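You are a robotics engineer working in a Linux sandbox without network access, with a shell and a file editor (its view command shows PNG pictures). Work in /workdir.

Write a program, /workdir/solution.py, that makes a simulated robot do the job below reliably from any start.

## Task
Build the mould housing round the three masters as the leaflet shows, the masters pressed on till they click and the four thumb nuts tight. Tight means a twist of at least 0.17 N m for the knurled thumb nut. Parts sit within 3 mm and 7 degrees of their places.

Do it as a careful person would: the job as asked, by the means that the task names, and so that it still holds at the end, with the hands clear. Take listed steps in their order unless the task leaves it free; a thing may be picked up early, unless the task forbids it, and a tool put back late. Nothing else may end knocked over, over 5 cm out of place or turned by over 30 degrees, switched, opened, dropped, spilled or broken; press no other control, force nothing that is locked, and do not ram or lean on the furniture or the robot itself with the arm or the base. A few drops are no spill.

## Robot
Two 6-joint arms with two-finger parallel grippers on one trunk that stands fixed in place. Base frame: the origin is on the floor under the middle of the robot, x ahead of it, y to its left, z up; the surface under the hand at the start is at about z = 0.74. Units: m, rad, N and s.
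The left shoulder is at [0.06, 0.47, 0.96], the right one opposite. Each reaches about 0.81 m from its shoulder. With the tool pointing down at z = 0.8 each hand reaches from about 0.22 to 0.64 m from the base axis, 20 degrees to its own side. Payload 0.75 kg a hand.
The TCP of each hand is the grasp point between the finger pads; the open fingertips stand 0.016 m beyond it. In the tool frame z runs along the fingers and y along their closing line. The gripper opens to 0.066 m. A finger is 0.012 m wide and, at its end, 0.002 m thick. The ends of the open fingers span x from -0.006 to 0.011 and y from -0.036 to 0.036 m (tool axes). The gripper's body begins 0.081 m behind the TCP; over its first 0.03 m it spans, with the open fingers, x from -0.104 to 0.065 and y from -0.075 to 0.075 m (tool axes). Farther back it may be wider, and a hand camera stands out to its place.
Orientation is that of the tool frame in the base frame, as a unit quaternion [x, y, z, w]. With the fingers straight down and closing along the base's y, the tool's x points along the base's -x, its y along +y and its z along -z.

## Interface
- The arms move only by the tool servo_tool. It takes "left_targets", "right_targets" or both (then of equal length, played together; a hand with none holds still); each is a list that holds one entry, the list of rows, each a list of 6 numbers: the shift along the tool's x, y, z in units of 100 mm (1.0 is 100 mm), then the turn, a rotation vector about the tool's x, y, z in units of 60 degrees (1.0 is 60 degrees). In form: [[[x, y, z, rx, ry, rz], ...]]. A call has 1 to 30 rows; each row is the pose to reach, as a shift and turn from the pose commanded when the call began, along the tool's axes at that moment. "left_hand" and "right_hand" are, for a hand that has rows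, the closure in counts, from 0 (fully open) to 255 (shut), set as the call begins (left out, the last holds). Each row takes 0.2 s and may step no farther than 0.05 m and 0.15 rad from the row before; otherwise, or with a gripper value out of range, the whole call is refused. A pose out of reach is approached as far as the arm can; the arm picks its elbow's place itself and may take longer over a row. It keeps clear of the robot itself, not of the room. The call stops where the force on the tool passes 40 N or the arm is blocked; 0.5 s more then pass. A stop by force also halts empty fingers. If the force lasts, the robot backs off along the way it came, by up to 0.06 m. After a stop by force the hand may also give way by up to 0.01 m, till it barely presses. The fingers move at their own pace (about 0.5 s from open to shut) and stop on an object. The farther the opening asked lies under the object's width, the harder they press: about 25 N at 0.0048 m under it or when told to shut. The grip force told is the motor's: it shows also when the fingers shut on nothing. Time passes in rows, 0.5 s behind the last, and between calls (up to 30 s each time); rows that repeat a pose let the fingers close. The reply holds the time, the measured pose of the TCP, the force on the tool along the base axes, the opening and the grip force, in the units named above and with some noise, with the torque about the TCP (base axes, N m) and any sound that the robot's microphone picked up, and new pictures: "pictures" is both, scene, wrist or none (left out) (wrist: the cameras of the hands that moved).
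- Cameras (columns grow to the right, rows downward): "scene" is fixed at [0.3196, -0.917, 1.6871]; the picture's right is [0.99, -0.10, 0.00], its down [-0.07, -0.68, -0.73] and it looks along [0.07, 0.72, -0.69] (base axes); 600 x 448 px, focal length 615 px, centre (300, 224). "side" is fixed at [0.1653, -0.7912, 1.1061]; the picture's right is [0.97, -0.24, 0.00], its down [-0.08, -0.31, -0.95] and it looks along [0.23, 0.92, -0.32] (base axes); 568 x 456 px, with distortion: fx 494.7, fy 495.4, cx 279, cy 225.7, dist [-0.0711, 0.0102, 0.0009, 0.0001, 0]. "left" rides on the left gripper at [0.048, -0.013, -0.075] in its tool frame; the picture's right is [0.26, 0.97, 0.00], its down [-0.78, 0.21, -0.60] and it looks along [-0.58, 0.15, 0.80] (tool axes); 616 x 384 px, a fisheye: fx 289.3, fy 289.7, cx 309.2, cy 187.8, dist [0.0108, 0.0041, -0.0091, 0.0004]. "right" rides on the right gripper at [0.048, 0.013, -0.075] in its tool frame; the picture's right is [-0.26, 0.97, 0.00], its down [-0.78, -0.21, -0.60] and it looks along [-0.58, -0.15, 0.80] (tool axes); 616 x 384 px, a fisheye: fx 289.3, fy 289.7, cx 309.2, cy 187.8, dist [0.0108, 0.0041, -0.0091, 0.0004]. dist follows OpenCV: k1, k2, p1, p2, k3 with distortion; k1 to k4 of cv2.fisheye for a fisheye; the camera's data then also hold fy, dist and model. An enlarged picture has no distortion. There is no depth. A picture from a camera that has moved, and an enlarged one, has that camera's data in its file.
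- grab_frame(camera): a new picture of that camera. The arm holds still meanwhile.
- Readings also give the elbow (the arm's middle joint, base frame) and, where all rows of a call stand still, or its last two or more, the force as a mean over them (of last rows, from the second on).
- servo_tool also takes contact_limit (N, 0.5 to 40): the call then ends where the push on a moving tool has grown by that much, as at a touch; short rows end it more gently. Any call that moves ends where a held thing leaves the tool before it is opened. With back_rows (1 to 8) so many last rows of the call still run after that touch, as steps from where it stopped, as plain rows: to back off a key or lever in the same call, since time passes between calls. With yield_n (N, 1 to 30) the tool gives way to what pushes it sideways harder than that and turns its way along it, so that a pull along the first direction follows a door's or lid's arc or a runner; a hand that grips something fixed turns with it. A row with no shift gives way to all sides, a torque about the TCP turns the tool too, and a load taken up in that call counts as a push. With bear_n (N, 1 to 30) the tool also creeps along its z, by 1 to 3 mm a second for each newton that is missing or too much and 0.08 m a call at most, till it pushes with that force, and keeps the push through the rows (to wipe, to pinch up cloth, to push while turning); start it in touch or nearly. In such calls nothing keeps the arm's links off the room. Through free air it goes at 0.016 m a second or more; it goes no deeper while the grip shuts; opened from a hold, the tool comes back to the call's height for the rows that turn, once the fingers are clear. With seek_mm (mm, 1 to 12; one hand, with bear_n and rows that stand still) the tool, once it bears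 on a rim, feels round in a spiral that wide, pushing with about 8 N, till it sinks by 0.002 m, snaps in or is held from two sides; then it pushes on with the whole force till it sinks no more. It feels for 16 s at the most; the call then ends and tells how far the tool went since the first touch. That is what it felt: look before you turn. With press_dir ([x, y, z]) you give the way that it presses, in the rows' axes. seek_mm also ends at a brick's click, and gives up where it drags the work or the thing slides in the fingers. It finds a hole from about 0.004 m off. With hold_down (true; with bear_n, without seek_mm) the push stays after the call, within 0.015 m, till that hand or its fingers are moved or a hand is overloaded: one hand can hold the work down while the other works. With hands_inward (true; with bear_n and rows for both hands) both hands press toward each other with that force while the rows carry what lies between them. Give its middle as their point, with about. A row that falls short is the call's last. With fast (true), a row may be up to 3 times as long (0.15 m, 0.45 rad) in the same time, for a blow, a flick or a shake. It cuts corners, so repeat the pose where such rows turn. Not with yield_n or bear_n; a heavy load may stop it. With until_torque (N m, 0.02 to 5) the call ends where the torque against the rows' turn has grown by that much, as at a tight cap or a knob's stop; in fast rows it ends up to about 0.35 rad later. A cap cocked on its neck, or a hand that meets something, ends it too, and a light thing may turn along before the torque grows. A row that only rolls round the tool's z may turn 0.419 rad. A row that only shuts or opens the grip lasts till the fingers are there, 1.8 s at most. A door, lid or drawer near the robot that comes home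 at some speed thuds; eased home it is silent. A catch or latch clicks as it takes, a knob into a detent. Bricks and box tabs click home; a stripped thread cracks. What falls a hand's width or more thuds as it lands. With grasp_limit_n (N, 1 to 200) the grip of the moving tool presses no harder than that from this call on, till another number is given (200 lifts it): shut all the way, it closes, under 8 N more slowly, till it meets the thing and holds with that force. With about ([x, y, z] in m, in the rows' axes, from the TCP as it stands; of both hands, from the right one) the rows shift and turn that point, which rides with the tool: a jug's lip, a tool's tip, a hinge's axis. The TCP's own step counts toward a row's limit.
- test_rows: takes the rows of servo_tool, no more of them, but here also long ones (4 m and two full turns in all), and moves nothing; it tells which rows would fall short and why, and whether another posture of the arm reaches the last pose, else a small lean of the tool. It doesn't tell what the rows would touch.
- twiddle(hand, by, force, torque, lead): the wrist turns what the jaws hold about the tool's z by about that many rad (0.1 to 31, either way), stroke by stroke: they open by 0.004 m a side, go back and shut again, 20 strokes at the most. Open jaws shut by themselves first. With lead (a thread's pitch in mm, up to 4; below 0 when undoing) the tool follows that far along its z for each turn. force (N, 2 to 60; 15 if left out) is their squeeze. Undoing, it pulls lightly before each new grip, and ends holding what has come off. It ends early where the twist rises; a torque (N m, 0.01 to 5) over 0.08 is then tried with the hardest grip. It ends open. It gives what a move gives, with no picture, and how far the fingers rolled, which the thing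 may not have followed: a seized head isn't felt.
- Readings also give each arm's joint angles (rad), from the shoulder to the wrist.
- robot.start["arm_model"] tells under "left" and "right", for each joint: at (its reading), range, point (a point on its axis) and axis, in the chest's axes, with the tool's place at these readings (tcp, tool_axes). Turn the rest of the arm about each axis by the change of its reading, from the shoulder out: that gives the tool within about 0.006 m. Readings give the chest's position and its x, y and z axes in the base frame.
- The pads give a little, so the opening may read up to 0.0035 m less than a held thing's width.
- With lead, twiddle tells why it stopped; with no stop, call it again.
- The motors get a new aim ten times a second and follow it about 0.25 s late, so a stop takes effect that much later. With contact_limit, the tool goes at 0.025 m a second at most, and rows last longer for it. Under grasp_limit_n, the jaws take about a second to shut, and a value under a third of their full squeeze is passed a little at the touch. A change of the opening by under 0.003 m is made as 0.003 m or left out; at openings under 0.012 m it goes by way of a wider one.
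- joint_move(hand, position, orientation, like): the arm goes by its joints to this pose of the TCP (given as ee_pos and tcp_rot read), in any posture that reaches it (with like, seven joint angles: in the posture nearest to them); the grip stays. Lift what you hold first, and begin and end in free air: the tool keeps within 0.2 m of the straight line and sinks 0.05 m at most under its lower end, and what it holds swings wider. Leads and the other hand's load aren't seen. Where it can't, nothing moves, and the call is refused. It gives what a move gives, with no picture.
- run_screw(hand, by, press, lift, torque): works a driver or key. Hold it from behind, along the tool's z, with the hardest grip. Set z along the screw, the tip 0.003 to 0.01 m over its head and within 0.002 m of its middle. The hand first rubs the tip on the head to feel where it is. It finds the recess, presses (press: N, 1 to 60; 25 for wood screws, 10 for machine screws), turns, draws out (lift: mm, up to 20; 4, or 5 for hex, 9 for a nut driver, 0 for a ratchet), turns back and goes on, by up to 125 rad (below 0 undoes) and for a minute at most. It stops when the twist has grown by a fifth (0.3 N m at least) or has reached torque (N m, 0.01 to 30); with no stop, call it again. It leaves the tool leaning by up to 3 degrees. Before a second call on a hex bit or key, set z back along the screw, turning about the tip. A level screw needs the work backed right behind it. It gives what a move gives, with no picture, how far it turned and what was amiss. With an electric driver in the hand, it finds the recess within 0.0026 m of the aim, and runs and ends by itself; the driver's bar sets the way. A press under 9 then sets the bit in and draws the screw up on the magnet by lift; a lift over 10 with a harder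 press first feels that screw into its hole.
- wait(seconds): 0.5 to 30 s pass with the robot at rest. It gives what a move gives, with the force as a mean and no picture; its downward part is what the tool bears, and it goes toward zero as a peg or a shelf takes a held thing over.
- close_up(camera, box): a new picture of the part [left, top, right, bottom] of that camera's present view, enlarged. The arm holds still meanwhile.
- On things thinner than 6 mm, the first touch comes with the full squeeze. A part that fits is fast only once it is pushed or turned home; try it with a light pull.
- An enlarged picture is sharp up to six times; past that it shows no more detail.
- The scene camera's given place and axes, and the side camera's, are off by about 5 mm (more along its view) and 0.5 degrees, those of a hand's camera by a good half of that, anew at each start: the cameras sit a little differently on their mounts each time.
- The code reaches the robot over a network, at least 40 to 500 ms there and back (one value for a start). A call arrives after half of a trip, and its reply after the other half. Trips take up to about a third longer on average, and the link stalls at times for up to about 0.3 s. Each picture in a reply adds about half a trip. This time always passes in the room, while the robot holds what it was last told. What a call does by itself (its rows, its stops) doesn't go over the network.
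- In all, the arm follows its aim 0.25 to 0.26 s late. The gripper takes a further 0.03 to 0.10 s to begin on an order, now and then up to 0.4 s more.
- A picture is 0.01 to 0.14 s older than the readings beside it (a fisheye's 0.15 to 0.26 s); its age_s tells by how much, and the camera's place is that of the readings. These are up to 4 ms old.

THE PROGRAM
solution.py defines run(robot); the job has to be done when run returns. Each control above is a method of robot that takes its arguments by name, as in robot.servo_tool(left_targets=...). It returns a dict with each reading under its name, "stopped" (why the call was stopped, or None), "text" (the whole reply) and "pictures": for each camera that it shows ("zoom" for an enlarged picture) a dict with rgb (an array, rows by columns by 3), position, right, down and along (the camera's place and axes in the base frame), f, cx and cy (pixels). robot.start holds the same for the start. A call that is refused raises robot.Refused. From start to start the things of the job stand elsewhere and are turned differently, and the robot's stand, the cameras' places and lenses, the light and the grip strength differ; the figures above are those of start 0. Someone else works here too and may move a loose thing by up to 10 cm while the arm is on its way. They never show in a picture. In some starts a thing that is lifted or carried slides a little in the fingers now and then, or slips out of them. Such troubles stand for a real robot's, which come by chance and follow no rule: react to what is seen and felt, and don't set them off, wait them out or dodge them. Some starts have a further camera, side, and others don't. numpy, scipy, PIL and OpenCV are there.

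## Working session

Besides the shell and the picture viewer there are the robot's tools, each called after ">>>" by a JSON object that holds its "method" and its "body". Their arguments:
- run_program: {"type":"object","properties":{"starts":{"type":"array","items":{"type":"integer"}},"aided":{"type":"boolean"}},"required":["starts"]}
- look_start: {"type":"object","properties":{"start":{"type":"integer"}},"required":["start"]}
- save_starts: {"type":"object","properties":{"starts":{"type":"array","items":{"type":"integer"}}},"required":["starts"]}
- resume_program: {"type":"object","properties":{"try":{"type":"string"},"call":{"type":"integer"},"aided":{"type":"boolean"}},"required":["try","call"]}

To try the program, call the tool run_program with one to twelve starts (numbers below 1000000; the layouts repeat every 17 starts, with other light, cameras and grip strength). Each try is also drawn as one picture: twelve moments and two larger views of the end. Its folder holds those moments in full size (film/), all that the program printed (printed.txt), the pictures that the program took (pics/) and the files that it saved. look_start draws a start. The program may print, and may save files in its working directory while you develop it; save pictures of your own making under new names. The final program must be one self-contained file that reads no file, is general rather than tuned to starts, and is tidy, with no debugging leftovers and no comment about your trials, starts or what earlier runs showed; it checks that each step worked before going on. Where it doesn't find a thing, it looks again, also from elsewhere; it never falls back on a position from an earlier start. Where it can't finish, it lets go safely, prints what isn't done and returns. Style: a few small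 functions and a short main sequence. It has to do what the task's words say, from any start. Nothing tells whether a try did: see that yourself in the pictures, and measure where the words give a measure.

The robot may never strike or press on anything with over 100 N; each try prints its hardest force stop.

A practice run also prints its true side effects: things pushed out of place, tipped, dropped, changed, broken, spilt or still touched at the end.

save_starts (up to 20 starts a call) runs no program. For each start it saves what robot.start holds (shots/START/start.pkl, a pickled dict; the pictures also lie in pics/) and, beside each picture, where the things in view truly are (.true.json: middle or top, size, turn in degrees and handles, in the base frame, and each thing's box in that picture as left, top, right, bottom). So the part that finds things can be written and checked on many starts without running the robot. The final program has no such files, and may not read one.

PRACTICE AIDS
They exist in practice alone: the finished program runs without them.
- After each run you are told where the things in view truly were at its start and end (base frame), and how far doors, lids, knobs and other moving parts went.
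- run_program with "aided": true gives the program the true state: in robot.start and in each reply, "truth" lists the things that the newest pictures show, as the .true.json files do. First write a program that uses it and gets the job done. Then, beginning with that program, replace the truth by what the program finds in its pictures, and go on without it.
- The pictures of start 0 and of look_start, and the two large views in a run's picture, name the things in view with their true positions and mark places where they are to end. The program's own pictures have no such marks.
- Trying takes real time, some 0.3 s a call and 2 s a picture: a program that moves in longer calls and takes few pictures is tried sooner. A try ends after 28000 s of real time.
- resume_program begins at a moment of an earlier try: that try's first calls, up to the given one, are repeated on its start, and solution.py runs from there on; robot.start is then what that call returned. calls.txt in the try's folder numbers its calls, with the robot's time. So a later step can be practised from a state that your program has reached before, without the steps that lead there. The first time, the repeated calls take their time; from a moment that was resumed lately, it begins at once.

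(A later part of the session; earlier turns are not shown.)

```bash
cd /workdir; cat src/c_vision.py src/d_arm.py
```

```text
# ---------------------------------------------------------------- pictures

GOOD_MATCH, FAIR_MATCH, SURE_MATCH = 0.3, 0.45, 0.53


class View:
    """A picture and its camera; T takes the camera's axes (right, down, along) to the base frame."""

    def __init__(self, picture):
        self.rgb = picture["rgb"]
        axes = np.c_[picture["right"], picture["down"], picture["along"]]
        self.T = pose(picture["position"], Rotation.from_matrix(axes).as_matrix())
        self.focal = np.array([picture["f"], picture.get("fy", picture["f"])])
        self.centre = np.array([picture["cx"], picture["cy"]]) - 0.5
        self.fisheye = picture.get("model") == "fisheye"
        self.dist = picture.get("dist", np.zeros(4))
        self.size = np.array(self.rgb.shape[1::-1])
        self.screens, self.slopes = [], {}

    def bend(self, a):
        k = self.dist
        if self.fisheye:
            return a * (1 + a ** 2 * (k[0] + a ** 2 * (k[1] + a ** 2 * (k[2] + a ** 2 * k[3]))))
        return a * (1 + a ** 2 * (k[0] + a ** 2 * k[1]))

    def project(self, points):
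        """Pixels of points given in the camera's axes."""
        off = np.maximum(np.hypot(points[..., 0], points[..., 1]), 1e-9)
        if self.fisheye:
            a = np.minimum(np.arctan2(off, points[..., 2]), 1.4)
        else:
            a = np.minimum(off / np.maximum(points[..., 2], 1e-6), 1.7)
        return points[..., :2] * (self.bend(a) / off)[..., None] * self.focal + self.centre

    def pixels(self, points):
        return self.project(apply(inv(self.T), points))

    def rays(self, pixels):
        """Directions in the base frame in which these pixels look."""
        flat = (np.asarray(pixels, float) - self.centre) / self.focal
        bent = np.maximum(np.linalg.norm(flat, axis=-1, keepdims=True), 1e-9)
        a = bent
        for _ in range(5):
            a = a + bent - self.bend(a)
        a = a if self.fisheye else np.arctan(a)
        return np.concatenate([flat / bent * np.sin(a), np.cos(a)], -1) @ self.T[:3, :3].T

    def ground(self, pixels, height):
        """Where the pixels' rays meet a level plane."""
        rays = self.rays(pixels)
        return self.T[:3, 3] + rays * (height - self.T[2, 3]) / np.minimum(rays[..., 2:], -1e-3)

    def inside(self, pixels, margin=3):
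        return ((pixels > margin) & (pixels < self.size - 1 - margin)).all(-1)

    def sample(self, pixels, image=None):
        image = self.rgb if image is None else image
        grid = np.asarray(pixels, np.float32).reshape(len(pixels), -1, 2)
        colours = cv2.remap(image, grid, None, cv2.INTER_LINEAR, borderMode=cv2.BORDER_REPLICATE)
        return colours.reshape(pixels.shape[:-1] + image.shape[2:]).astype(np.float32)

    def shows(self, grid, screens=()):
        """Where a fine grid of points is not hidden."""
        coarse = grid[1::3, 1::3]
        seen = self.clear(coarse.reshape(-1, 3), screens, 3 * MM).reshape(coarse.shape[:2]).astype(np.uint8)
        return cv2.resize(seen, grid.shape[1::-1], interpolation=cv2.INTER_NEAREST) > 0

    def slope(self, tone, blur):
        """The gradient of a tone's level, or of the brightness."""
        if (tone, blur) not in self.slopes:
            blurred = cv2.GaussianBlur(self.rgb.astype(np.float32), (0, 0), 0.7 * blur)
            level = tone_level(blurred, TONES[tone]) if tone else blurred.mean(2)
            self.slopes[tone, blur] = np.dstack(np.gradient(level)[::-1]) * blur
        return self.slopes[tone, blur]

    def clear(self, points, screens=(), grow=1.0 * MM):
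        """Which points of the base frame are in the picture and not behind one of the screens."""
        seen = self.inside(self.pixels(points))
        for shape, T in list(screens) + self.screens:
            back = inv(T)
            seen[seen] = ~shape.hides(apply(back, self.T[:3, 3]), apply(back, points[seen]), grow)
        return seen


def tone_level(colours, tone):
    """How much of a tone the colours have, on about the scale of the grey levels."""
    r, g, b = np.moveaxis(colours, -1, 0)
    light = 40 + (r + g + b) / 3
    if tone == "white":
        return np.minimum(np.minimum(r, g), b)
    if tone == "black":
        return -1.5 * np.maximum(np.maximum(r, g), b)
    excess = {"red": r - np.maximum(g, b), "orange": r - b, "purple": (r + b) / 2 - g,
              "brass": (r + g) / 2 - b, "blue": b - r}[tone]
    return 120 * excess / light


def visible_edges(view, shape, T, screens=(), limit=500):
    """The shape's edge points that show in the view, their pixels and their outward normals there."""
    edges, eye = shape.edges, apply(inv(T), view.T[:3, 3])
    sight = unit(eye - edges["at"])
    a, b = (sight * edges["face"]).sum(1), (sight * edges["other"]).sum(1)
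    outline = (a > 0) != (b > 0)
    shows = np.choose(edges["kind"], [outline, (a > 0) | (b > 0), a > 0.1])
    shows &= np.abs((sight * edges["along"]).sum(1)) < 0.97
    edges, outline = edges[shows], outline[shows]
    shows = view.clear(apply(T, edges["at"]), screens)
    shows[shows] = ~shape.hides(eye, edges["at"][shows], -0.15 * MM)
    keep = np.flatnonzero(shows)[::int(shows.sum() // limit) + 1]
    edges = edges[keep]
    edges["tone"][~outline[keep] & (edges["kind"] == CREASE) & (edges["tone"] != 1)] = 0
    local = inv(view.T) @ T
    at = view.project(apply(local, edges["at"]))
    normal = unit(view.project(apply(local, edges["at"] + 0.1 * MM * edges["along"])) - at) @ [[0, -1], [1, 0]]
    outward = np.where((edges["kind"] == MARK)[:, None] | (edges["tone"] == 1)[:, None],
                       edges["other"], edges["face"] + edges["other"])
    outward = view.project(apply(local, edges["at"] + 0.1 * MM * outward)) - at
    return edges, at, normal * np.where((outward * normal).sum(1) < 0, -1, 1)[:, None]


def edge_strength(view, edges, at, normal, reach):
    """Contrast across each edge point, for every pixel from -reach to reach along its normal."""
    steps = np.arange(-reach - 1, reach + 2)
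    line = at[:, None] + steps[:, None] * normal[:, None]
    side = normal[:, None, ::-1] * [1, -1]
    colours = sum(view.sample(line + k * side) for k in (-1.5, 0, 1.5)) / 3
    strength = np.linalg.norm(colours[:, 2:] - colours[:, :-2], axis=2) / np.sqrt(3)
    for tone in set(edges["tone"]) - {0}:
        mine = edges["tone"] == tone
        level = tone_level(colours[mine], TONES[tone])
        strength[mine] = np.maximum(level[:, :-2] - level[:, 2:], 0)
    return strength * view.inside(line[:, 1:-1], 1)


def edge_peaks(strength, count=4):
    """Offsets and weights of the strongest steps in each row."""
    left, mid, right = strength[:, :-2], strength[:, 1:-1], strength[:, 2:]
    height = np.where((mid > left) & (mid >= right) & (mid > 4), mid, 0)
    offset = np.arange(mid.shape[1]) - mid.shape[1] // 2 + 0.5 * (right - left) / np.maximum(2 * mid - left - right, 1e-3)
    best = np.argsort(-height, 1)[:, :count]
    height = np.take_along_axis(height, best, 1)
    return np.take_along_axis(offset, best, 1), height ** 2 / (height ** 2 + 15 ** 2)


def edge_rates(view, T, points, normal):
    """How far the edge points move along their normals for each small motion of the pose."""
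    local = inv(view.T) @ T
    at = view.project(apply(local, points))
    moves = [np.broadcast_to(axis, points.shape) for axis in np.eye(3)] + [np.cross(axis, points) for axis in np.eye(3)]
    moved = view.project(apply(local, points + 1e-5 * np.array(moves)))
    return ((moved - at) * normal).sum(2).T / 1e-5


class Fit:
    """A pose found in pictures: support is the share of the edge points that were seen where expected."""

    def __init__(self, T, support=0.0, count=0, information=None):
        self.T, self.support, self.count, self.information = T, support, count, information
        self.trusted = support > FAIR_MATCH and count > 30


def fit_pose(views, shape, T, spread, screens=(), reaches=(14, 7, 4)):
    """Refine a shape's pose on its edges; spread is the doubt (6 x 6 covariance) in its own axes."""
    prior, expected = np.linalg.inv(spread), T
    for reach in reaches:
        rates, offsets, weights, tones = [], [], [], []
        for view in views:
            edges, at, normal = visible_edges(view, shape, T, screens)
            if len(edges):
                offset, weight = edge_peaks(edge_strength(view, edges, at, normal, reach))
                rates.append(edge_rates(view, T, edges["at"], normal))
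                offsets.append(offset)
                weights.append(weight)
                tones.append(edges["tone"])
        if sum(map(len, rates)) < 12:
            return Fit(expected, information=prior)
        rates, offsets, weights, tones = map(np.concatenate, (rates, offsets, weights, tones))
        drift, step = to_vector(inv(expected) @ T), np.zeros(6)
        for width in np.geomspace(reach / 2.5, max(reach / 8, 0.6), 7):
            miss = offsets - (rates @ step)[:, None]
            share = weights * np.exp(-0.5 * (miss / width) ** 2)
            share /= share.sum(1, keepdims=True) + 0.1
            trust = share.sum(1) / (2.5 * width) ** 2
            information = rates.T @ (rates * trust[:, None])
            pull = rates.T @ (share * offsets).sum(1) / (2.5 * width) ** 2
            step = np.linalg.solve(information + prior, pull - prior @ drift)
        T = T @ from_vector(step)
    leeway = np.maximum(0.3 * MM * np.linalg.norm(rates[:, :3], axis=1), 1)[:, None]
    found = (weights * np.exp(-0.5 * ((offsets - (rates @ step)[:, None]) / leeway) ** 2)).max(1)
    support = np.average(found, weights=np.where((tones == 0) & (leeway[:, 0] > 1), 0.3, 1))
    return Fit(T, support, len(rates), information)


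def slid(views, shape, T, slides, blur, screens=()):
    """How well a shape's edges match after the best of some shifts, and its pose then."""
    score, count = np.zeros(len(slides)), 20
    for view in views:
        edges, at, normal = visible_edges(view, shape, T, screens, 150)
        offsets = view.pixels(T[:3, 3] + slides) - view.pixels(T[:3, 3])
        count += len(edges)
        for tone in set(edges["tone"]):
            mine = edges["tone"] == tone
            pixels = at[mine] + offsets[:, None]
            fall = -(view.sample(pixels, view.slope(tone, blur)) * normal[mine]).sum(2)
            score += (np.clip(fall if tone else 0.6 * abs(fall), 0, 20 if tone else 10) * view.inside(pixels)).sum(1)
    return score.max() / count, pose(slides[score.argmax()]) @ T


def nudged(view, shape, guesses, reach):
    """The guess whose edges match best when it is slid across the picture by up to reach pixels."""
    stride, middle = max(reach // 18, 2), guesses[0][:3, 3]
    rays = view.rays(view.pixels(middle) + np.mgrid[-reach:reach + 1:stride, -reach:reach + 1:stride].reshape(2, -1).T)
    slides = view.T[:3, 3] + rays * np.linalg.norm(middle - view.T[:3, 3]) - middle
    return best_of(slid([view], shape, T, slides, stride) for T in guesses)[1]


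# ---------------------------------------------------------------- arms

UPPER_ARM, ELBOW_OFFSET, FOREARM, HAND = 0.3, 0.05955, 0.3, 0.19975
JOINT_LOW = np.array([-2.9, -1.7, 0.33, -2.7, 0.2, -2.95])
JOINT_HIGH = np.array([2.9, 1.25, 3.0, 2.7, 2.12, 2.95])
FRICTION = np.array([[4, 2, 9, 3, 3, 4], [0, 22, 0, 0, 0, 0]]) * 1e-3
WEIGHT = np.array([[0, 2, -6, 0, -2, 0], [0, -52, 0, 0, 0, 0]]) * 1e-3
STIFFNESS = np.array([43, 265, 227, 10.4, 37, 10.4])
OPENING, SIDE_LIMIT, CAMERA_MOUNT = 66 * MM, 0.56, np.array([48.2, -12.8, -74.6]) * MM


def forward(shoulder, q):
    """Tool pose at these six joint angles."""
    q = np.moveaxis(q, -1, 0)
    elbow = pose(shoulder) @ rot_z(q[0]) @ rot_y(q[1]) @ shift(ELBOW_OFFSET, 0, UPPER_ARM)
    wrist = elbow @ rot_y(q[2]) @ rot_z(q[3]) @ shift(z=FOREARM)
    return wrist @ rot_y(q[4]) @ rot_z(q[5]) @ shift(z=HAND)


def backward(shoulder, T):
    """Joint angles for a tool pose, with the elbow up."""
    x, y, z = np.moveaxis(T[..., :3, 3] - HAND * T[..., :3, 2] - shoulder, -1, 0)
    upper, slant = np.hypot(ELBOW_OFFSET, UPPER_ARM), np.arctan2(ELBOW_OFFSET, UPPER_ARM)
    bend = np.arccos(np.clip((x * x + y * y + z * z - upper ** 2 - FOREARM ** 2) / (2 * upper * FOREARM), -1, 1))
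    waist = np.arctan2(y, x)
    lift = np.arctan2(np.hypot(x, y), z) - np.arctan2(FOREARM * np.sin(bend), upper + FOREARM * np.cos(bend)) - slant
    R = inv(rot_z(waist) @ rot_y(lift + bend + slant)) @ T
    return np.stack([waist, lift, bend + slant, np.arctan2(R[..., 1, 2], R[..., 0, 2]),
                     np.arccos(np.clip(R[..., 2, 2], -1, 1)), np.arctan2(R[..., 2, 1], -R[..., 2, 0])], -1)


def corrected(shoulder, T, errors):
    """Where the tool truly is at a reading, given the errors of the joints' zeros and of the shoulder's place."""
    return forward(shoulder + errors[6:], backward(shoulder, T) + errors[:6])


def hand_down(p, roll=0.0, lean=0.0, heading=0.0):
    """The tool pointing down, its camera toward the robot; then rolled, and leaned toward a heading."""
    return pose(p) @ rot_z(heading) @ rot_y(-lean) @ rot_z(roll - heading) @ rot_y(np.pi)


class Arm:
    """One arm. All poses are true ones: the readings and commands are corrected by the joints' offsets."""

    def __init__(self, bench, name):
        self.bench, self.robot, self.name = bench, bench.robot, name
        self.side = 1 if name == "left" else -1
        self.shoulder = np.array([0.06, 0.47 * self.side, 0.96])
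        self.errors, self.droop, self.held, self.hold = np.zeros(9), np.zeros(6), None, None
        self.take(self.robot.start)
        self.aim, self.adrift, self.unlucky = self.read, True, []
        self.lens = View(self.robot.start["pictures"][name])
        self.eye = inv(self.read) @ self.lens.T
        self.mount = pose(CAMERA_MOUNT * (1, self.side, 1), self.eye[:3, :3])
        self.bias = pose((self.read - self.lens.T @ inv(self.mount))[:3, 3])

    def listen(self, reply):
        for line in reply["text"].splitlines():
            self.bench.sounds += re.findall("snap|click|pop", line) if line.startswith("heard") else []

    def take(self, reply):
        turned = Rotation.from_quat(reply[self.name + "_tcp_rot"]).as_matrix()
        self.reply, self.read = reply, pose(reply[self.name + "_ee_pos"], turned)
        self.listen(reply)

    def corrected(self, T):
        return corrected(self.shoulder, T, self.errors)

    @property
    def tool(self):
        return self.corrected(self.read)

    @property
    def target(self):
        return self.corrected(self.aim)

    @property
    def width(self):
        return self.reply[self.name + "_width"]

    @property
    def load(self):
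        return self.reply[self.name + "_force"][2]

    @property
    def holding(self):
        return self.held is not None and self.width > 0.35 * self.held.kind.widths.min()

    @property
    def fingers(self):
        return finger_shape(round(self.width / 2 / MM))

    def joints(self, T):
        return backward(self.shoulder + self.errors[6:], T) - self.errors[:6]

    def slack(self, T):
        """How far the joints stay from their limits, and the wrist from the table's side; below zero is out of reach."""
        q = self.joints(T)
        beside = SIDE_LIMIT - abs(T[..., 1, 3] - HAND * T[..., 1, 2])
        return np.minimum(np.minimum(q - JOINT_LOW, JOINT_HIGH - q).min(-1), 10 * beside)

    def play(self, poses, opening=None, fast=False):
        """Command a run of poses, one for each row; tells whether it ran to its end."""
        options = {"fast": True} if fast else {}
        if opening is not None:
            options[self.name + "_hand"] = int(round(255 * np.clip(1 - opening / OPENING, 0, 1)))
        stops = np.r_[[self.aim], forward(self.shoulder, self.joints(np.reshape(poses, (-1, 4, 4))))]
        steps, angles = gap(stops[:-1], stops[1:])
        counts = np.maximum(steps / 0.048, angles / (0.44 if fast else 0.145)).astype(int) + 1
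        aims = np.concatenate([between(a, b, np.arange(1, n + 1) / n) for a, b, n in zip(stops, stops[1:], counts)])
        for part in np.array_split(aims, (len(aims) + 20) // 21):
            rows = to_vector(inv(self.aim) @ part) / np.repeat([0.1, np.pi / 3], 3)
            self.take(self.robot.servo_tool(**{self.name + "_targets": [rows.tolist()]}, **options))
            if self.reply["stopped"]:
                for arm in self.bench.arms:
                    arm.take(self.reply)
                    arm.aim, arm.adrift = arm.read, True
                return False
            self.aim = part[-1]
        return True

    def drive(self, joints, opening=None, fast=False):
        return self.play(forward(self.shoulder + self.errors[6:], joints + self.errors[:6]), opening, fast)

    def follow(self, poses, opening=None, rest=1, free=True, fast=False):
        """Go through poses, commanding each joint ahead by as much as friction and weight hold it back."""
        q = self.joints(np.r_[[self.tool], poses])
        reach = np.hypot(*(poses[:, :3, 3] - HAND * poses[:, :3, 2] - self.shoulder)[:, :2].T)[:, None]
        friction, weight = (base + reach * rate for base, rate in (FRICTION, WEIGHT))
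        sense = np.tanh(np.diff(q, axis=0) / 0.004)
        ahead = q[1:] + friction * sense + weight + self.droop
        done = self.drive(np.r_[ahead, ahead[[-1] * rest]], opening, fast)
        if done and free and len(poses) > 4:
            self.droop += np.clip(q[-1] - self.joints(self.tool), -0.01, 0.01) * (0, 0.3, 0.3, 0, 0.2, 0)
        return done

    def rates(self, point):
        """How a point on the tool moves, and how the tool turns, for each joint."""
        tool = self.tool
        moved = forward(self.shoulder + self.errors[6:], self.joints(tool) + self.errors[:6] + 1e-6 * np.eye(6))
        return np.c_[apply(moved, point) - apply(tool, point), to_vector(moved @ inv(tool))[:, 3:]].T / 1e-6

    def grip(self, opening):
        return self.play(self.target, opening)

    def zero(self):
        """Make the commanded pose a known one."""
        turned = Rotation.from_matrix(self.aim[:3, :3]).as_quat()
        self.take(self.robot.joint_move(hand=self.name, position=self.aim[:3, 3].tolist(), orientation=turned.tolist(),
                                        like=list(self.reply[self.name + "_joint angles"])))
        self.adrift = False

    def way(self, start, end, step=0.04, angle=0.13):
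        """Poses along the even motion of all joints from one pose to another."""
        shoulder = self.shoulder + self.errors[6:]
        q = backward(shoulder, np.array([start, end]))
        count = 1
        while True:
            poses = forward(shoulder, np.linspace(q[0], q[1], count + 1))
            steps, angles = gap(poses[:-1], poses[1:])
            excess = max(steps.max() / step, angles.max() / angle)
            if excess <= 1:
                return poses[1:]
            count = int(np.ceil(count * excess))

    def view(self, reply, camera):
        """A picture with the camera's true place and the fingers before it; it also tells how far the arm has crept."""
        view = View(reply["pictures"][camera])
        self.read = self.bias @ view.T @ inv(self.mount)
        self.listen(reply)
        view.read, view.T, view.screens = self.read, self.tool @ self.eye, [(self.fingers, self.tool)]
        return view

    def look(self, points=None, margin=12):
        """A picture, enlarged round the points if some are given."""
        if points is None:
            return self.view(self.robot.grab_frame(camera=self.name), self.name)
        pixels = np.clip(self.lens.project(apply(inv(self.tool @ self.eye), points)), 0, self.lens.size)
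        distance = np.linalg.norm(np.mean(points, 0) - (self.tool @ self.eye)[:3, 3])
        half = np.clip(max(np.ptp(pixels, axis=0).max() / 2 + margin, 13 / distance), 55, 170)
        middle = np.clip((pixels.min(0) + pixels.max(0)) / 2, half, self.lens.size - half)
        box = [int(edge) for edge in np.r_[middle - half, middle + half]]
        return self.view(self.robot.close_up(camera=self.name, box=box), "zoom")
```

```bash
cd /workdir; cat src/e_calib.py src/f_scene.py src/g_bench.py
```

```text
# ---------------------------------------------------------------- calibration on the base plate

PLATE_HEIGHT = 0.763
BENCH_LOW, BENCH_HIGH = np.array([0.2, -0.45]), np.array([0.8, 0.6])


def spot_plate(view, grain=3 * MM):
    """A first guess at the plate: a white oblong with a red stripe, on green."""
    x, y = np.ix_(*(np.arange(low, high, grain) for low, high in zip(BENCH_LOW, BENCH_HIGH)))
    grid = np.stack(np.broadcast_arrays(x, y, PLATE_HEIGHT), -1)
    colours, seen = view.sample(view.pixels(grid)), view.shows(grid)
    r, g, b = np.moveaxis(colours, -1, 0)
    green = g - (r + b) / 2 > 0.08 * (g + 40)
    red = tone_level(colours, "red") > 40
    white = (colours.min(2) > 0.6 * np.percentile(g[seen], 90)) & ~green
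    maps = [np.float32(seen * (mask - 0.4)) for mask in (white, green, red)]
    offsets = np.mgrid[-45:46, -45:46].transpose(1, 2, 0) * grain / MM
    best = (-np.inf, None)
    for yaw in np.arange(0, 360, 6) * DEG:
        x, y = np.moveaxis(offsets @ rot_z(yaw)[:2, :2], -1, 0)
        outside = np.maximum(abs(x) - 67.5, abs(y) - 97.5)
        patches = [(outside < -3) & (outside > -22), (outside > 3) & (outside < 22), (abs(x + 62) < 5) & (abs(y) < 55)]
        score = sum(weight * cv2.filter2D(image, -1, np.float32(patch / patch.sum()))
                    for weight, image, patch in zip((1, 1, 0.7), maps, patches))
        if score.max() > best[0]:
            at = BENCH_LOW + np.array(np.unravel_index(score.argmax(), score.shape)) * grain
            best = score.max(), shift(*at, PLATE_HEIGHT) @ rot_z(yaw)
    return best[1]


def sight_plate(view, guess):
    """Fit the plate in a picture from a camera whose place is still some degrees off."""
    sight = guess[:3, 3] - view.T[:3, 3]
    guesses = [pose(sight * farther) @ about(guess[:3, 3], turn(unit(sight) * roll * DEG)) @ guess
               for farther in (0, -0.05, 0.05) for roll in range(-8, 9, 2)]
    start = nudged(view, PLATE, guesses, int(0.14 * view.focal[0]))
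    return fit_pose([view], PLATE, start, doubt(20, 8), reaches=(24, 14, 7, 4))


def fit_fingers(arm, views):
    """Find the camera's true place on the hand from how the fingers look."""
    for view in views:
        view.T, view.screens = arm.eye, []
    starts = [shift(z=z * MM) for z in (0, -4, 4, -8, 8)]
    fits = [fit_pose(views, arm.fingers, nudged(views[0], arm.fingers, [T], 40), doubt(4, 0.002), reaches=(14, 7, 4, 4))
            for T in starts]
    best = max(fits, key=lambda fit: fit.support)
    if best.support < 0.4:
        raise Trouble("the fingers are not seen")
    return inv(best.T) @ arm.eye


class Calibration:
    """The errors of both arms and the plate's pose, from sightings of the plate."""

    SPREAD = np.r_[np.full(6, 0.03), np.full(3, 1.5 * MM), 0.15 * MM, 0.15 * MM, 0.4 * MM, np.full(3, 0.004)]

    def __init__(self, arms, plate):
        self.arms, self.eyes = arms, [arm.eye for arm in arms]
        self.sightings = [[] for _ in arms]
        self.x = np.r_[plate[:3, 3], np.arctan2(plate[1, 0], plate[0, 0]), np.zeros(15 * len(arms))]

    @property
    def plate(self):
        return pose(self.x[:3]) @ rot_z(self.x[3])

    @staticmethod
    def eye(first, errors):
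        return about(FINGERTIP, from_vector(errors[9:])) @ first

    def add(self, arm, view, fit):
        seen = inv(view.T) @ fit.T
        spread = np.linalg.inv(fit.information + np.linalg.inv(doubt(20, 8))) + doubt(0.25, 0.07)
        self.sightings[self.arms.index(arm)].append((view.read, seen, np.linalg.cholesky(np.linalg.inv(spread)).T))

    def misses(self, x):
        plate, own = pose(x[:3]) @ rot_z(x[3]), x[4:].reshape(-1, 15)
        parts = [(own / self.SPREAD).ravel(), [(x[2] - PLATE_HEIGHT) / 0.005]]
        for arm, eye, errors, sightings in zip(self.arms, self.eyes, own, self.sightings):
            if sightings:
                read, seen, weight = map(np.array, zip(*sightings))
                camera = corrected(arm.shoulder, read, errors[:9]) @ self.eye(eye, errors)
                parts.append((weight @ to_vector(inv(plate) @ camera @ seen)[..., None]).ravel())
        return np.concatenate(parts)

    def solve(self):
        """Least squares in which a sighting counts the less, the worse it agrees with the others."""
        priors = len(self.x) - 3
        for softness in np.geomspace(60, 6, 6):
            miss = self.misses(self.x)
            rates = np.array([self.misses(self.x + 1e-6 * step) - miss for step in np.eye(len(self.x))]).T / 1e-6
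            trust = 1 / (1 + (miss[priors:].reshape(-1, 6) ** 2).sum(1) / softness ** 2)
            weight = np.r_[np.ones(priors), trust.repeat(6)]
            self.x = self.x - np.linalg.solve(rates.T @ (rates * weight[:, None]), rates.T @ (miss * weight))
        for arm, eye, errors in zip(self.arms, self.eyes, self.x[4:].reshape(-1, 15)):
            arm.errors, arm.eye = errors[:9], self.eye(eye, errors)


# ---------------------------------------------------------------- the scene and what may hit what

BOARD, TABLE_EDGE, LEAFLET_EDGE = (-185, 115, 340), -225, 160
RACKS = [(SHORT_WALL, -85), (SHORT_WALL, -30), (LONG_WALL, 25), (LONG_WALL, 80)]
RACK_Y, FRAME_REST = -225, (40, 230)
HOMES = [(FRAME, shift(*np.array([*FRAME_REST, 3]) * MM))] + [(kind, shift(x * MM, RACK_Y * MM, 10 * MM)) for kind, x in RACKS]
TALLEST, LOOSE_TOP = 70 * MM, 48 * MM
STAND_FRONT, STAND_TOP = 0.183, 0.846


def fittings_shape():
    """The wooden blocks that hold the walls and the rails under the frame, in the plate's axes."""
    blocks = [prism(oblong(4.7, 5.8), -BOARD_DEPTH, 0, (x + 7.2 * a, RACK_Y + 0.72 * b * kind.half[1] / MM))
              for kind, x in RACKS for a in (1, -1) for b in (1, -1)]
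    rails = [prism(oblong(60, 6), -BOARD_DEPTH, 0, np.add(FRAME_REST, (0, y))) for y in (40, -40)]
    return Shape([], blocks + rails)


FITTINGS = fittings_shape()
STUD_GUARDS = Shape([], [prism(circle(6, 12), STUD_TOP - 1, STUD_TOP, at) for at in STUDS])


class Thing:
    def __init__(self, kind, T):
        self.kind, self.T, self.slot = kind, T, None

    @property
    def corners(self):
        return apply(self.T, self.kind.shape.corners)


def ground_height(x, y):
    """Height of the board or the table at places given in the plate's axes."""
    on_board = (x > BOARD[0] * MM) & (x < BOARD[1] * MM) & (abs(y) < BOARD[2] * MM)
    return -np.where(on_board, BOARD_DEPTH, TABLE_DEPTH) * MM


class Relief:
    """A height map of everything in the way, widened by each of a few margins."""

    LOW, SIZE, MARGINS = np.array([-0.45, -0.6]), (850, 1200), (1, 3, 7)

    def __init__(self, board, plate, things, leaflet_edge, blind):
        self.back = inv(board)
        x, y = np.ix_(*(low + np.arange(n) * MM for low, n in zip(self.LOW, self.SIZE)))
        self.heights = np.float32(ground_height(x, y))
        for shape, T in [(PLATE, plate), (FITTINGS, board)] + [(thing.kind.shape, thing.T) for thing in things]:
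            self.stamp(apply(self.back @ T, shape.skin(0.7 * MM)))
        self.ground = self.heights.copy()
        self.stamp(apply(self.back @ plate, STUD_GUARDS.skin(0.7 * MM)))
        if blind:
            self.heights[:] = TALLEST + 20 * MM
        stand = board[0, 0] * x + board[0, 1] * y + board[0, 3] < STAND_FRONT
        self.heights[stand] = np.maximum(self.heights[stand], STAND_TOP - board[2, 3])
        self.heights = np.maximum(self.heights, np.float32(2.5 * (x - np.interp(y, *leaflet_edge)) - TABLE_DEPTH * MM))
        discs = [cv2.getStructuringElement(cv2.MORPH_ELLIPSE, (2 * m + 1,) * 2) for m in self.MARGINS]
        self.maps = [cv2.dilate(self.heights, disc) for disc in discs]

    def cells(self, points):
        cells = ((points[..., :2] - self.LOW) / MM + 0.5).astype(np.int32)
        return np.clip(cells[..., 0], 0, self.SIZE[0] - 1), np.clip(cells[..., 1], 0, self.SIZE[1] - 1)

    def stamp(self, points):
        np.maximum.at(self.heights, self.cells(points), np.float32(points[:, 2]))

    def dropped(self, shape, T):
        """A pose moved up or down till the shape lies on what is under it."""
        points = apply(self.back @ T, shape.skin(3 * MM))
        return shift(z=np.sort(self.ground[self.cells(points)] - points[:, 2])[-4]) @ T

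    def room(self, poses, points):
        """For each pose, with how many of the margins the points that ride on it stay clear."""
        levels, points = [np.zeros(0, int)], np.float32(points)
        for k in range(0, len(poses), 200):
            moved = apply(np.float32(self.back @ poses[k:k + 200]), points)
            which, low = np.nonzero((moved[..., 2] < TALLEST + 21 * MM) | (moved[..., 0] > LEAFLET_EDGE * MM))
            cells, height = self.cells(moved[which, low]), moved[which, low, 2]
            levels.append(sum(np.bincount(which, height <= heights[cells], len(moved)) == 0 for heights in self.maps))
        return np.concatenate(levels)


@functools.cache
def hand_points(half_opening):
    """Points on the hand, those of the palm set out a little, and between fingers that are wide apart."""
    palm = [solid.skin(step * MM) for solid, step in zip(PALM.solids, (10, 8, 10, 30))]
    palm = [points + 3 * MM * unit(points - solid.middle) for points, solid in zip(palm, PALM.solids)]
    fingers = [solid.skin(step * MM) for solid, step in zip(finger_shape(half_opening).solids, (4, 8, 12) * 2)]
    gaps = [block((-x, x), (0,), (z,)) for x, z in ((16, -25), (23, -41), (30, -58)) if half_opening > 14]
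    return np.concatenate(fingers + gaps + palm)


# ---------------------------------------------------------------- moving about

class Bench:
    """The two arms and what is known of the things before them."""

    def __init__(self, robot):
        self.robot, self.sounds = robot, []
        self.arms = [Arm(self, name) for name in ("left", "right")]
        self.things, self.slots, self.blind, self.calibration = [], leaflet(), True, None
        self.board = self.plate = shift(0.47, 0, PLATE_HEIGHT)

    def shapes(self, without=None):
        return [(thing.kind.shape, thing.T) for thing in self.things if thing is not without]

    def move_plate(self, T, without=None):
        for thing in self.things:
            if thing.slot is not None and thing is not without:
                thing.T = tidied(T @ inv(self.plate) @ thing.T)
        self.plate = tidied(T)

    def other(self, arm):
        return self.arms[arm is self.arms[0]]

    def relief(self, *without, also=()):
        held = [arm.held for arm in self.arms]
        things = [thing for thing in self.things if thing not in without and thing not in held]
        return Relief(self.board, self.plate, things + list(also), self.leaflet_edge(), self.blind)

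    def leaflet_edge(self):
        """How far the hands may go toward the leaflet, all along the board: farther where a part lies out there."""
        y = np.arange(-0.6, 0.6, 0.01)
        edge = np.full_like(y, LEAFLET_EDGE * MM)
        for thing in self.things:
            x, middle = apply(inv(self.board), thing.T[:3, 3])[:2]
            edge = np.maximum(edge, min(x + 0.035, 0.21) - 0.4 * np.maximum(abs(y - middle) - 0.03, 0))
        return y, edge


def screens(bench, T, thing=None):
    """What may hide a thing at a pose: the racks, other things close to it, and the fingers that hold it."""
    near = [t for t in bench.things if t is not thing and np.linalg.norm(t.T[:3, 3] - T[:3, 3]) < 0.13]
    hands = [(arm.fingers, arm.tool) for arm in bench.arms if thing and arm.held is thing]
    return [(t.kind.shape, t.T) for t in near] + [(FITTINGS, bench.board)] + hands


def load_points(arm):
    points = hand_points(round(arm.width / 2 / MM))
    if arm.held is None:
        return points
    return np.r_[points, apply(arm.hold, arm.held.kind.shape.skin(4 * MM))]


def hand_gap(tool, half_opening, poses):
    """How far a hand at each of these poses stays from one at the tool's pose."""
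    points = apply(inv(tool) @ poses, np.r_[PALM.skin(25 * MM), finger_shape(6).skin(20 * MM)])
    return np.minimum(PALM.distance(points), finger_shape(half_opening).distance(points)).min(-1)


def rest_pose(arm):
    return hand_down((0.22, 0.44 * arm.side, 1.0))


def raised(arm, T, height):
    """A pose this much higher, drawn in toward the shoulder as far as the arm's reach demands."""
    inward = unit((arm.shoulder - T[:3, 3]) * (1, 1, 0))
    poses = pose(height * UP + np.outer(np.arange(0, 0.1, 0.005), inward)) @ T
    return poses[np.argmax(arm.slack(poses) > 0.02)]


def route(bench, arm, goal):
    """A clear way to a pose: straight by the joints, or over the top."""
    relief, points, start = bench.relief(), load_points(arm), arm.tool
    best, far = (0, None), np.hypot(*(goal - start)[:2, 3]) > 0.04
    least = [max(bench.board[2, 3] + LOOSE_TOP - apply(T, points)[:, 2].min(), 0) * far for T in (start, goal)]
    for rise, drop in np.add(sorted(itertools.product((0, 0.03, 0.06, 0.1, 0.16), repeat=2), key=sum), least):
        stops = [start] + [raised(arm, T, h) for T, h in ((start, rise), (goal, drop)) if h] + [goal]
        legs = [arm.way(a, b, 8 * MM, 0.05) for a, b in zip(stops, stops[1:])]
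        fine = np.concatenate(legs)
        room = relief.room(fine, points)
        room[:min(np.argmax(room > 0), len(legs[0]) - 1) if rise else 0] = 1
        inner = relief.room(shift(z=-10 * MM) @ fine, points)[4:-4]
        level = room.min() and room.min() + min(inner, default=3)
        if level > best[0]:
            best = level, stops
        if level >= min(room[0], room[-1]) + 3:
            break
    if not best[0]:
        raise Trouble("no clear way for the " + arm.name + " arm")
    return np.concatenate([arm.way(a, b) for a, b in zip(best[1], best[1][1:])])


def travel(bench, arm, goal, opening=None):
    if not arm.follow(route(bench, arm, goal), opening, 2) or gap(arm.tool, goal)[0] > 28 * MM:
        arm.aim, arm.adrift = arm.read, True
        raise Trouble("the " + arm.name + " arm was stopped on its way")


def park(bench, arm):
    if gap(arm.tool, rest_pose(arm))[0] > 0.03:
        travel(bench, arm, rest_pose(arm))
    if arm.adrift:
        arm.zero()


def viewpoints(bench, arm, point, distances, leans=(0, 20, 40)):
    """Poses within reach and clear of everything in which the camera sees a point just past the fingertips."""
    heading = np.arctan2(*(point - arm.shoulder)[1::-1])
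    poses = np.array([hand_down((0, 0, 0), heading + roll * DEG, lean * DEG, heading + side * DEG)
                      for roll in range(-150, 151, 30) for lean in leans for side in (-50, 0, 50)[lean == 0:3 - (lean == 0)]])
    sight = unit(FINGERTIP - arm.eye[:3, 3])
    poses = np.concatenate([pose(point - apply(poses, arm.eye[:3, 3] + distance * sight)) @ poses for distance in distances])
    poses = poses[arm.slack(poses) > 0.08]
    return poses[bench.relief().room(shift(z=-10 * MM) @ poses, load_points(arm)) == 3]


def find_plate(bench, arm):
    """Look down from one place after another till the plate is seen, stripe and all."""
    for x, y, roll in [(0.3, 0.15, 0), (0.4, 0.2, -0.4), (0.28, 0.05, 0.3), (0.36, 0.33, -0.8), (0.42, 0.1, -1.2)]:
        T = hand_down((x, y * arm.side, 1.06), roll * arm.side, 0.15, -0.7 * arm.side)
        if arm.slack(T) < 0:
            continue
        travel(bench, arm, T)
        view = arm.look()
        guess = spot_plate(view)
        fits = [sight_plate(view, guess @ rot_z(half_turn)) for half_turn in (0, np.pi)]
        stripes = [apply(fit.T, np.linspace((-62.5, -50, 0), (-62.5, 50, 0), 21) * MM) for fit in fits]
        reds = [(view.clear(s) & (tone_level(view.sample(view.pixels(s)), "red") > 30)).sum() for s in stripes]
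        if max(reds) > 7 and fits[np.argmax(reds)].support > 0.4:
            return fits[np.argmax(reds)].T
    raise Trouble("the base plate is not found")


def calibrate(bench, arm, count=8):
    """Sight the plate from postures that differ as much as possible, and solve for the arm's errors."""
    poses = viewpoints(bench, arm, bench.plate[:3, 3], (0.21, 0.26), (0, 15, 30, 45))
    joints = arm.joints(poses) * (3, 3, 3, 2, 2, 1)
    chosen = [np.argmin(abs(joints[:, 5]))]
    while len(chosen) < count:
        chosen.append(np.linalg.norm(joints[:, None] - joints[chosen], axis=2).min(1).argmax())
    views = []
    for T in poses[sorted(chosen, key=lambda k: joints[k, 5])]:
        travel(bench, arm, T)
        views.append(arm.look(apply(arm.tool, arm.fingers.corners[arm.fingers.corners[:, 2] > 0]), 35))
    fits = [sight_plate(view, bench.plate) for view in views]
    least = max(0.4, 0.7 * max(fit.support for fit in fits))
    good = [(view, fit) for view, fit in zip(views, fits) if fit.support > least]
    if len(good) < count / 2 + 1:
        raise Trouble("the plate is seen too seldom to calibrate the " + arm.name + " arm")
    for view, fit in good:
        bench.calibration.add(arm, view, fit)
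    bench.calibration.eyes[bench.arms.index(arm)] = fit_fingers(arm, views[::3])
    bench.calibration.solve()
    bench.board = bench.plate = bench.calibration.plate


def overview(bench, arm, x, y, distance=0.3):
    """A wide picture round a place of the board, as much from above as the arm can."""
    poses = viewpoints(bench, arm, apply(bench.board, (x * MM, y * MM, -BOARD_DEPTH * MM)), (distance,), (0, 12, 24, 36))
    if not len(poses):
        return []
    cameras = poses @ arm.eye
    cost = 3 * cameras[:, 2, 2] + abs(cameras[:, 0, 0]) + 0.2 * abs(arm.joints(poses) - arm.joints(arm.tool)).max(1)
    travel(bench, arm, poses[cost.argmin()], OPENING)
    return [arm.look()]
```

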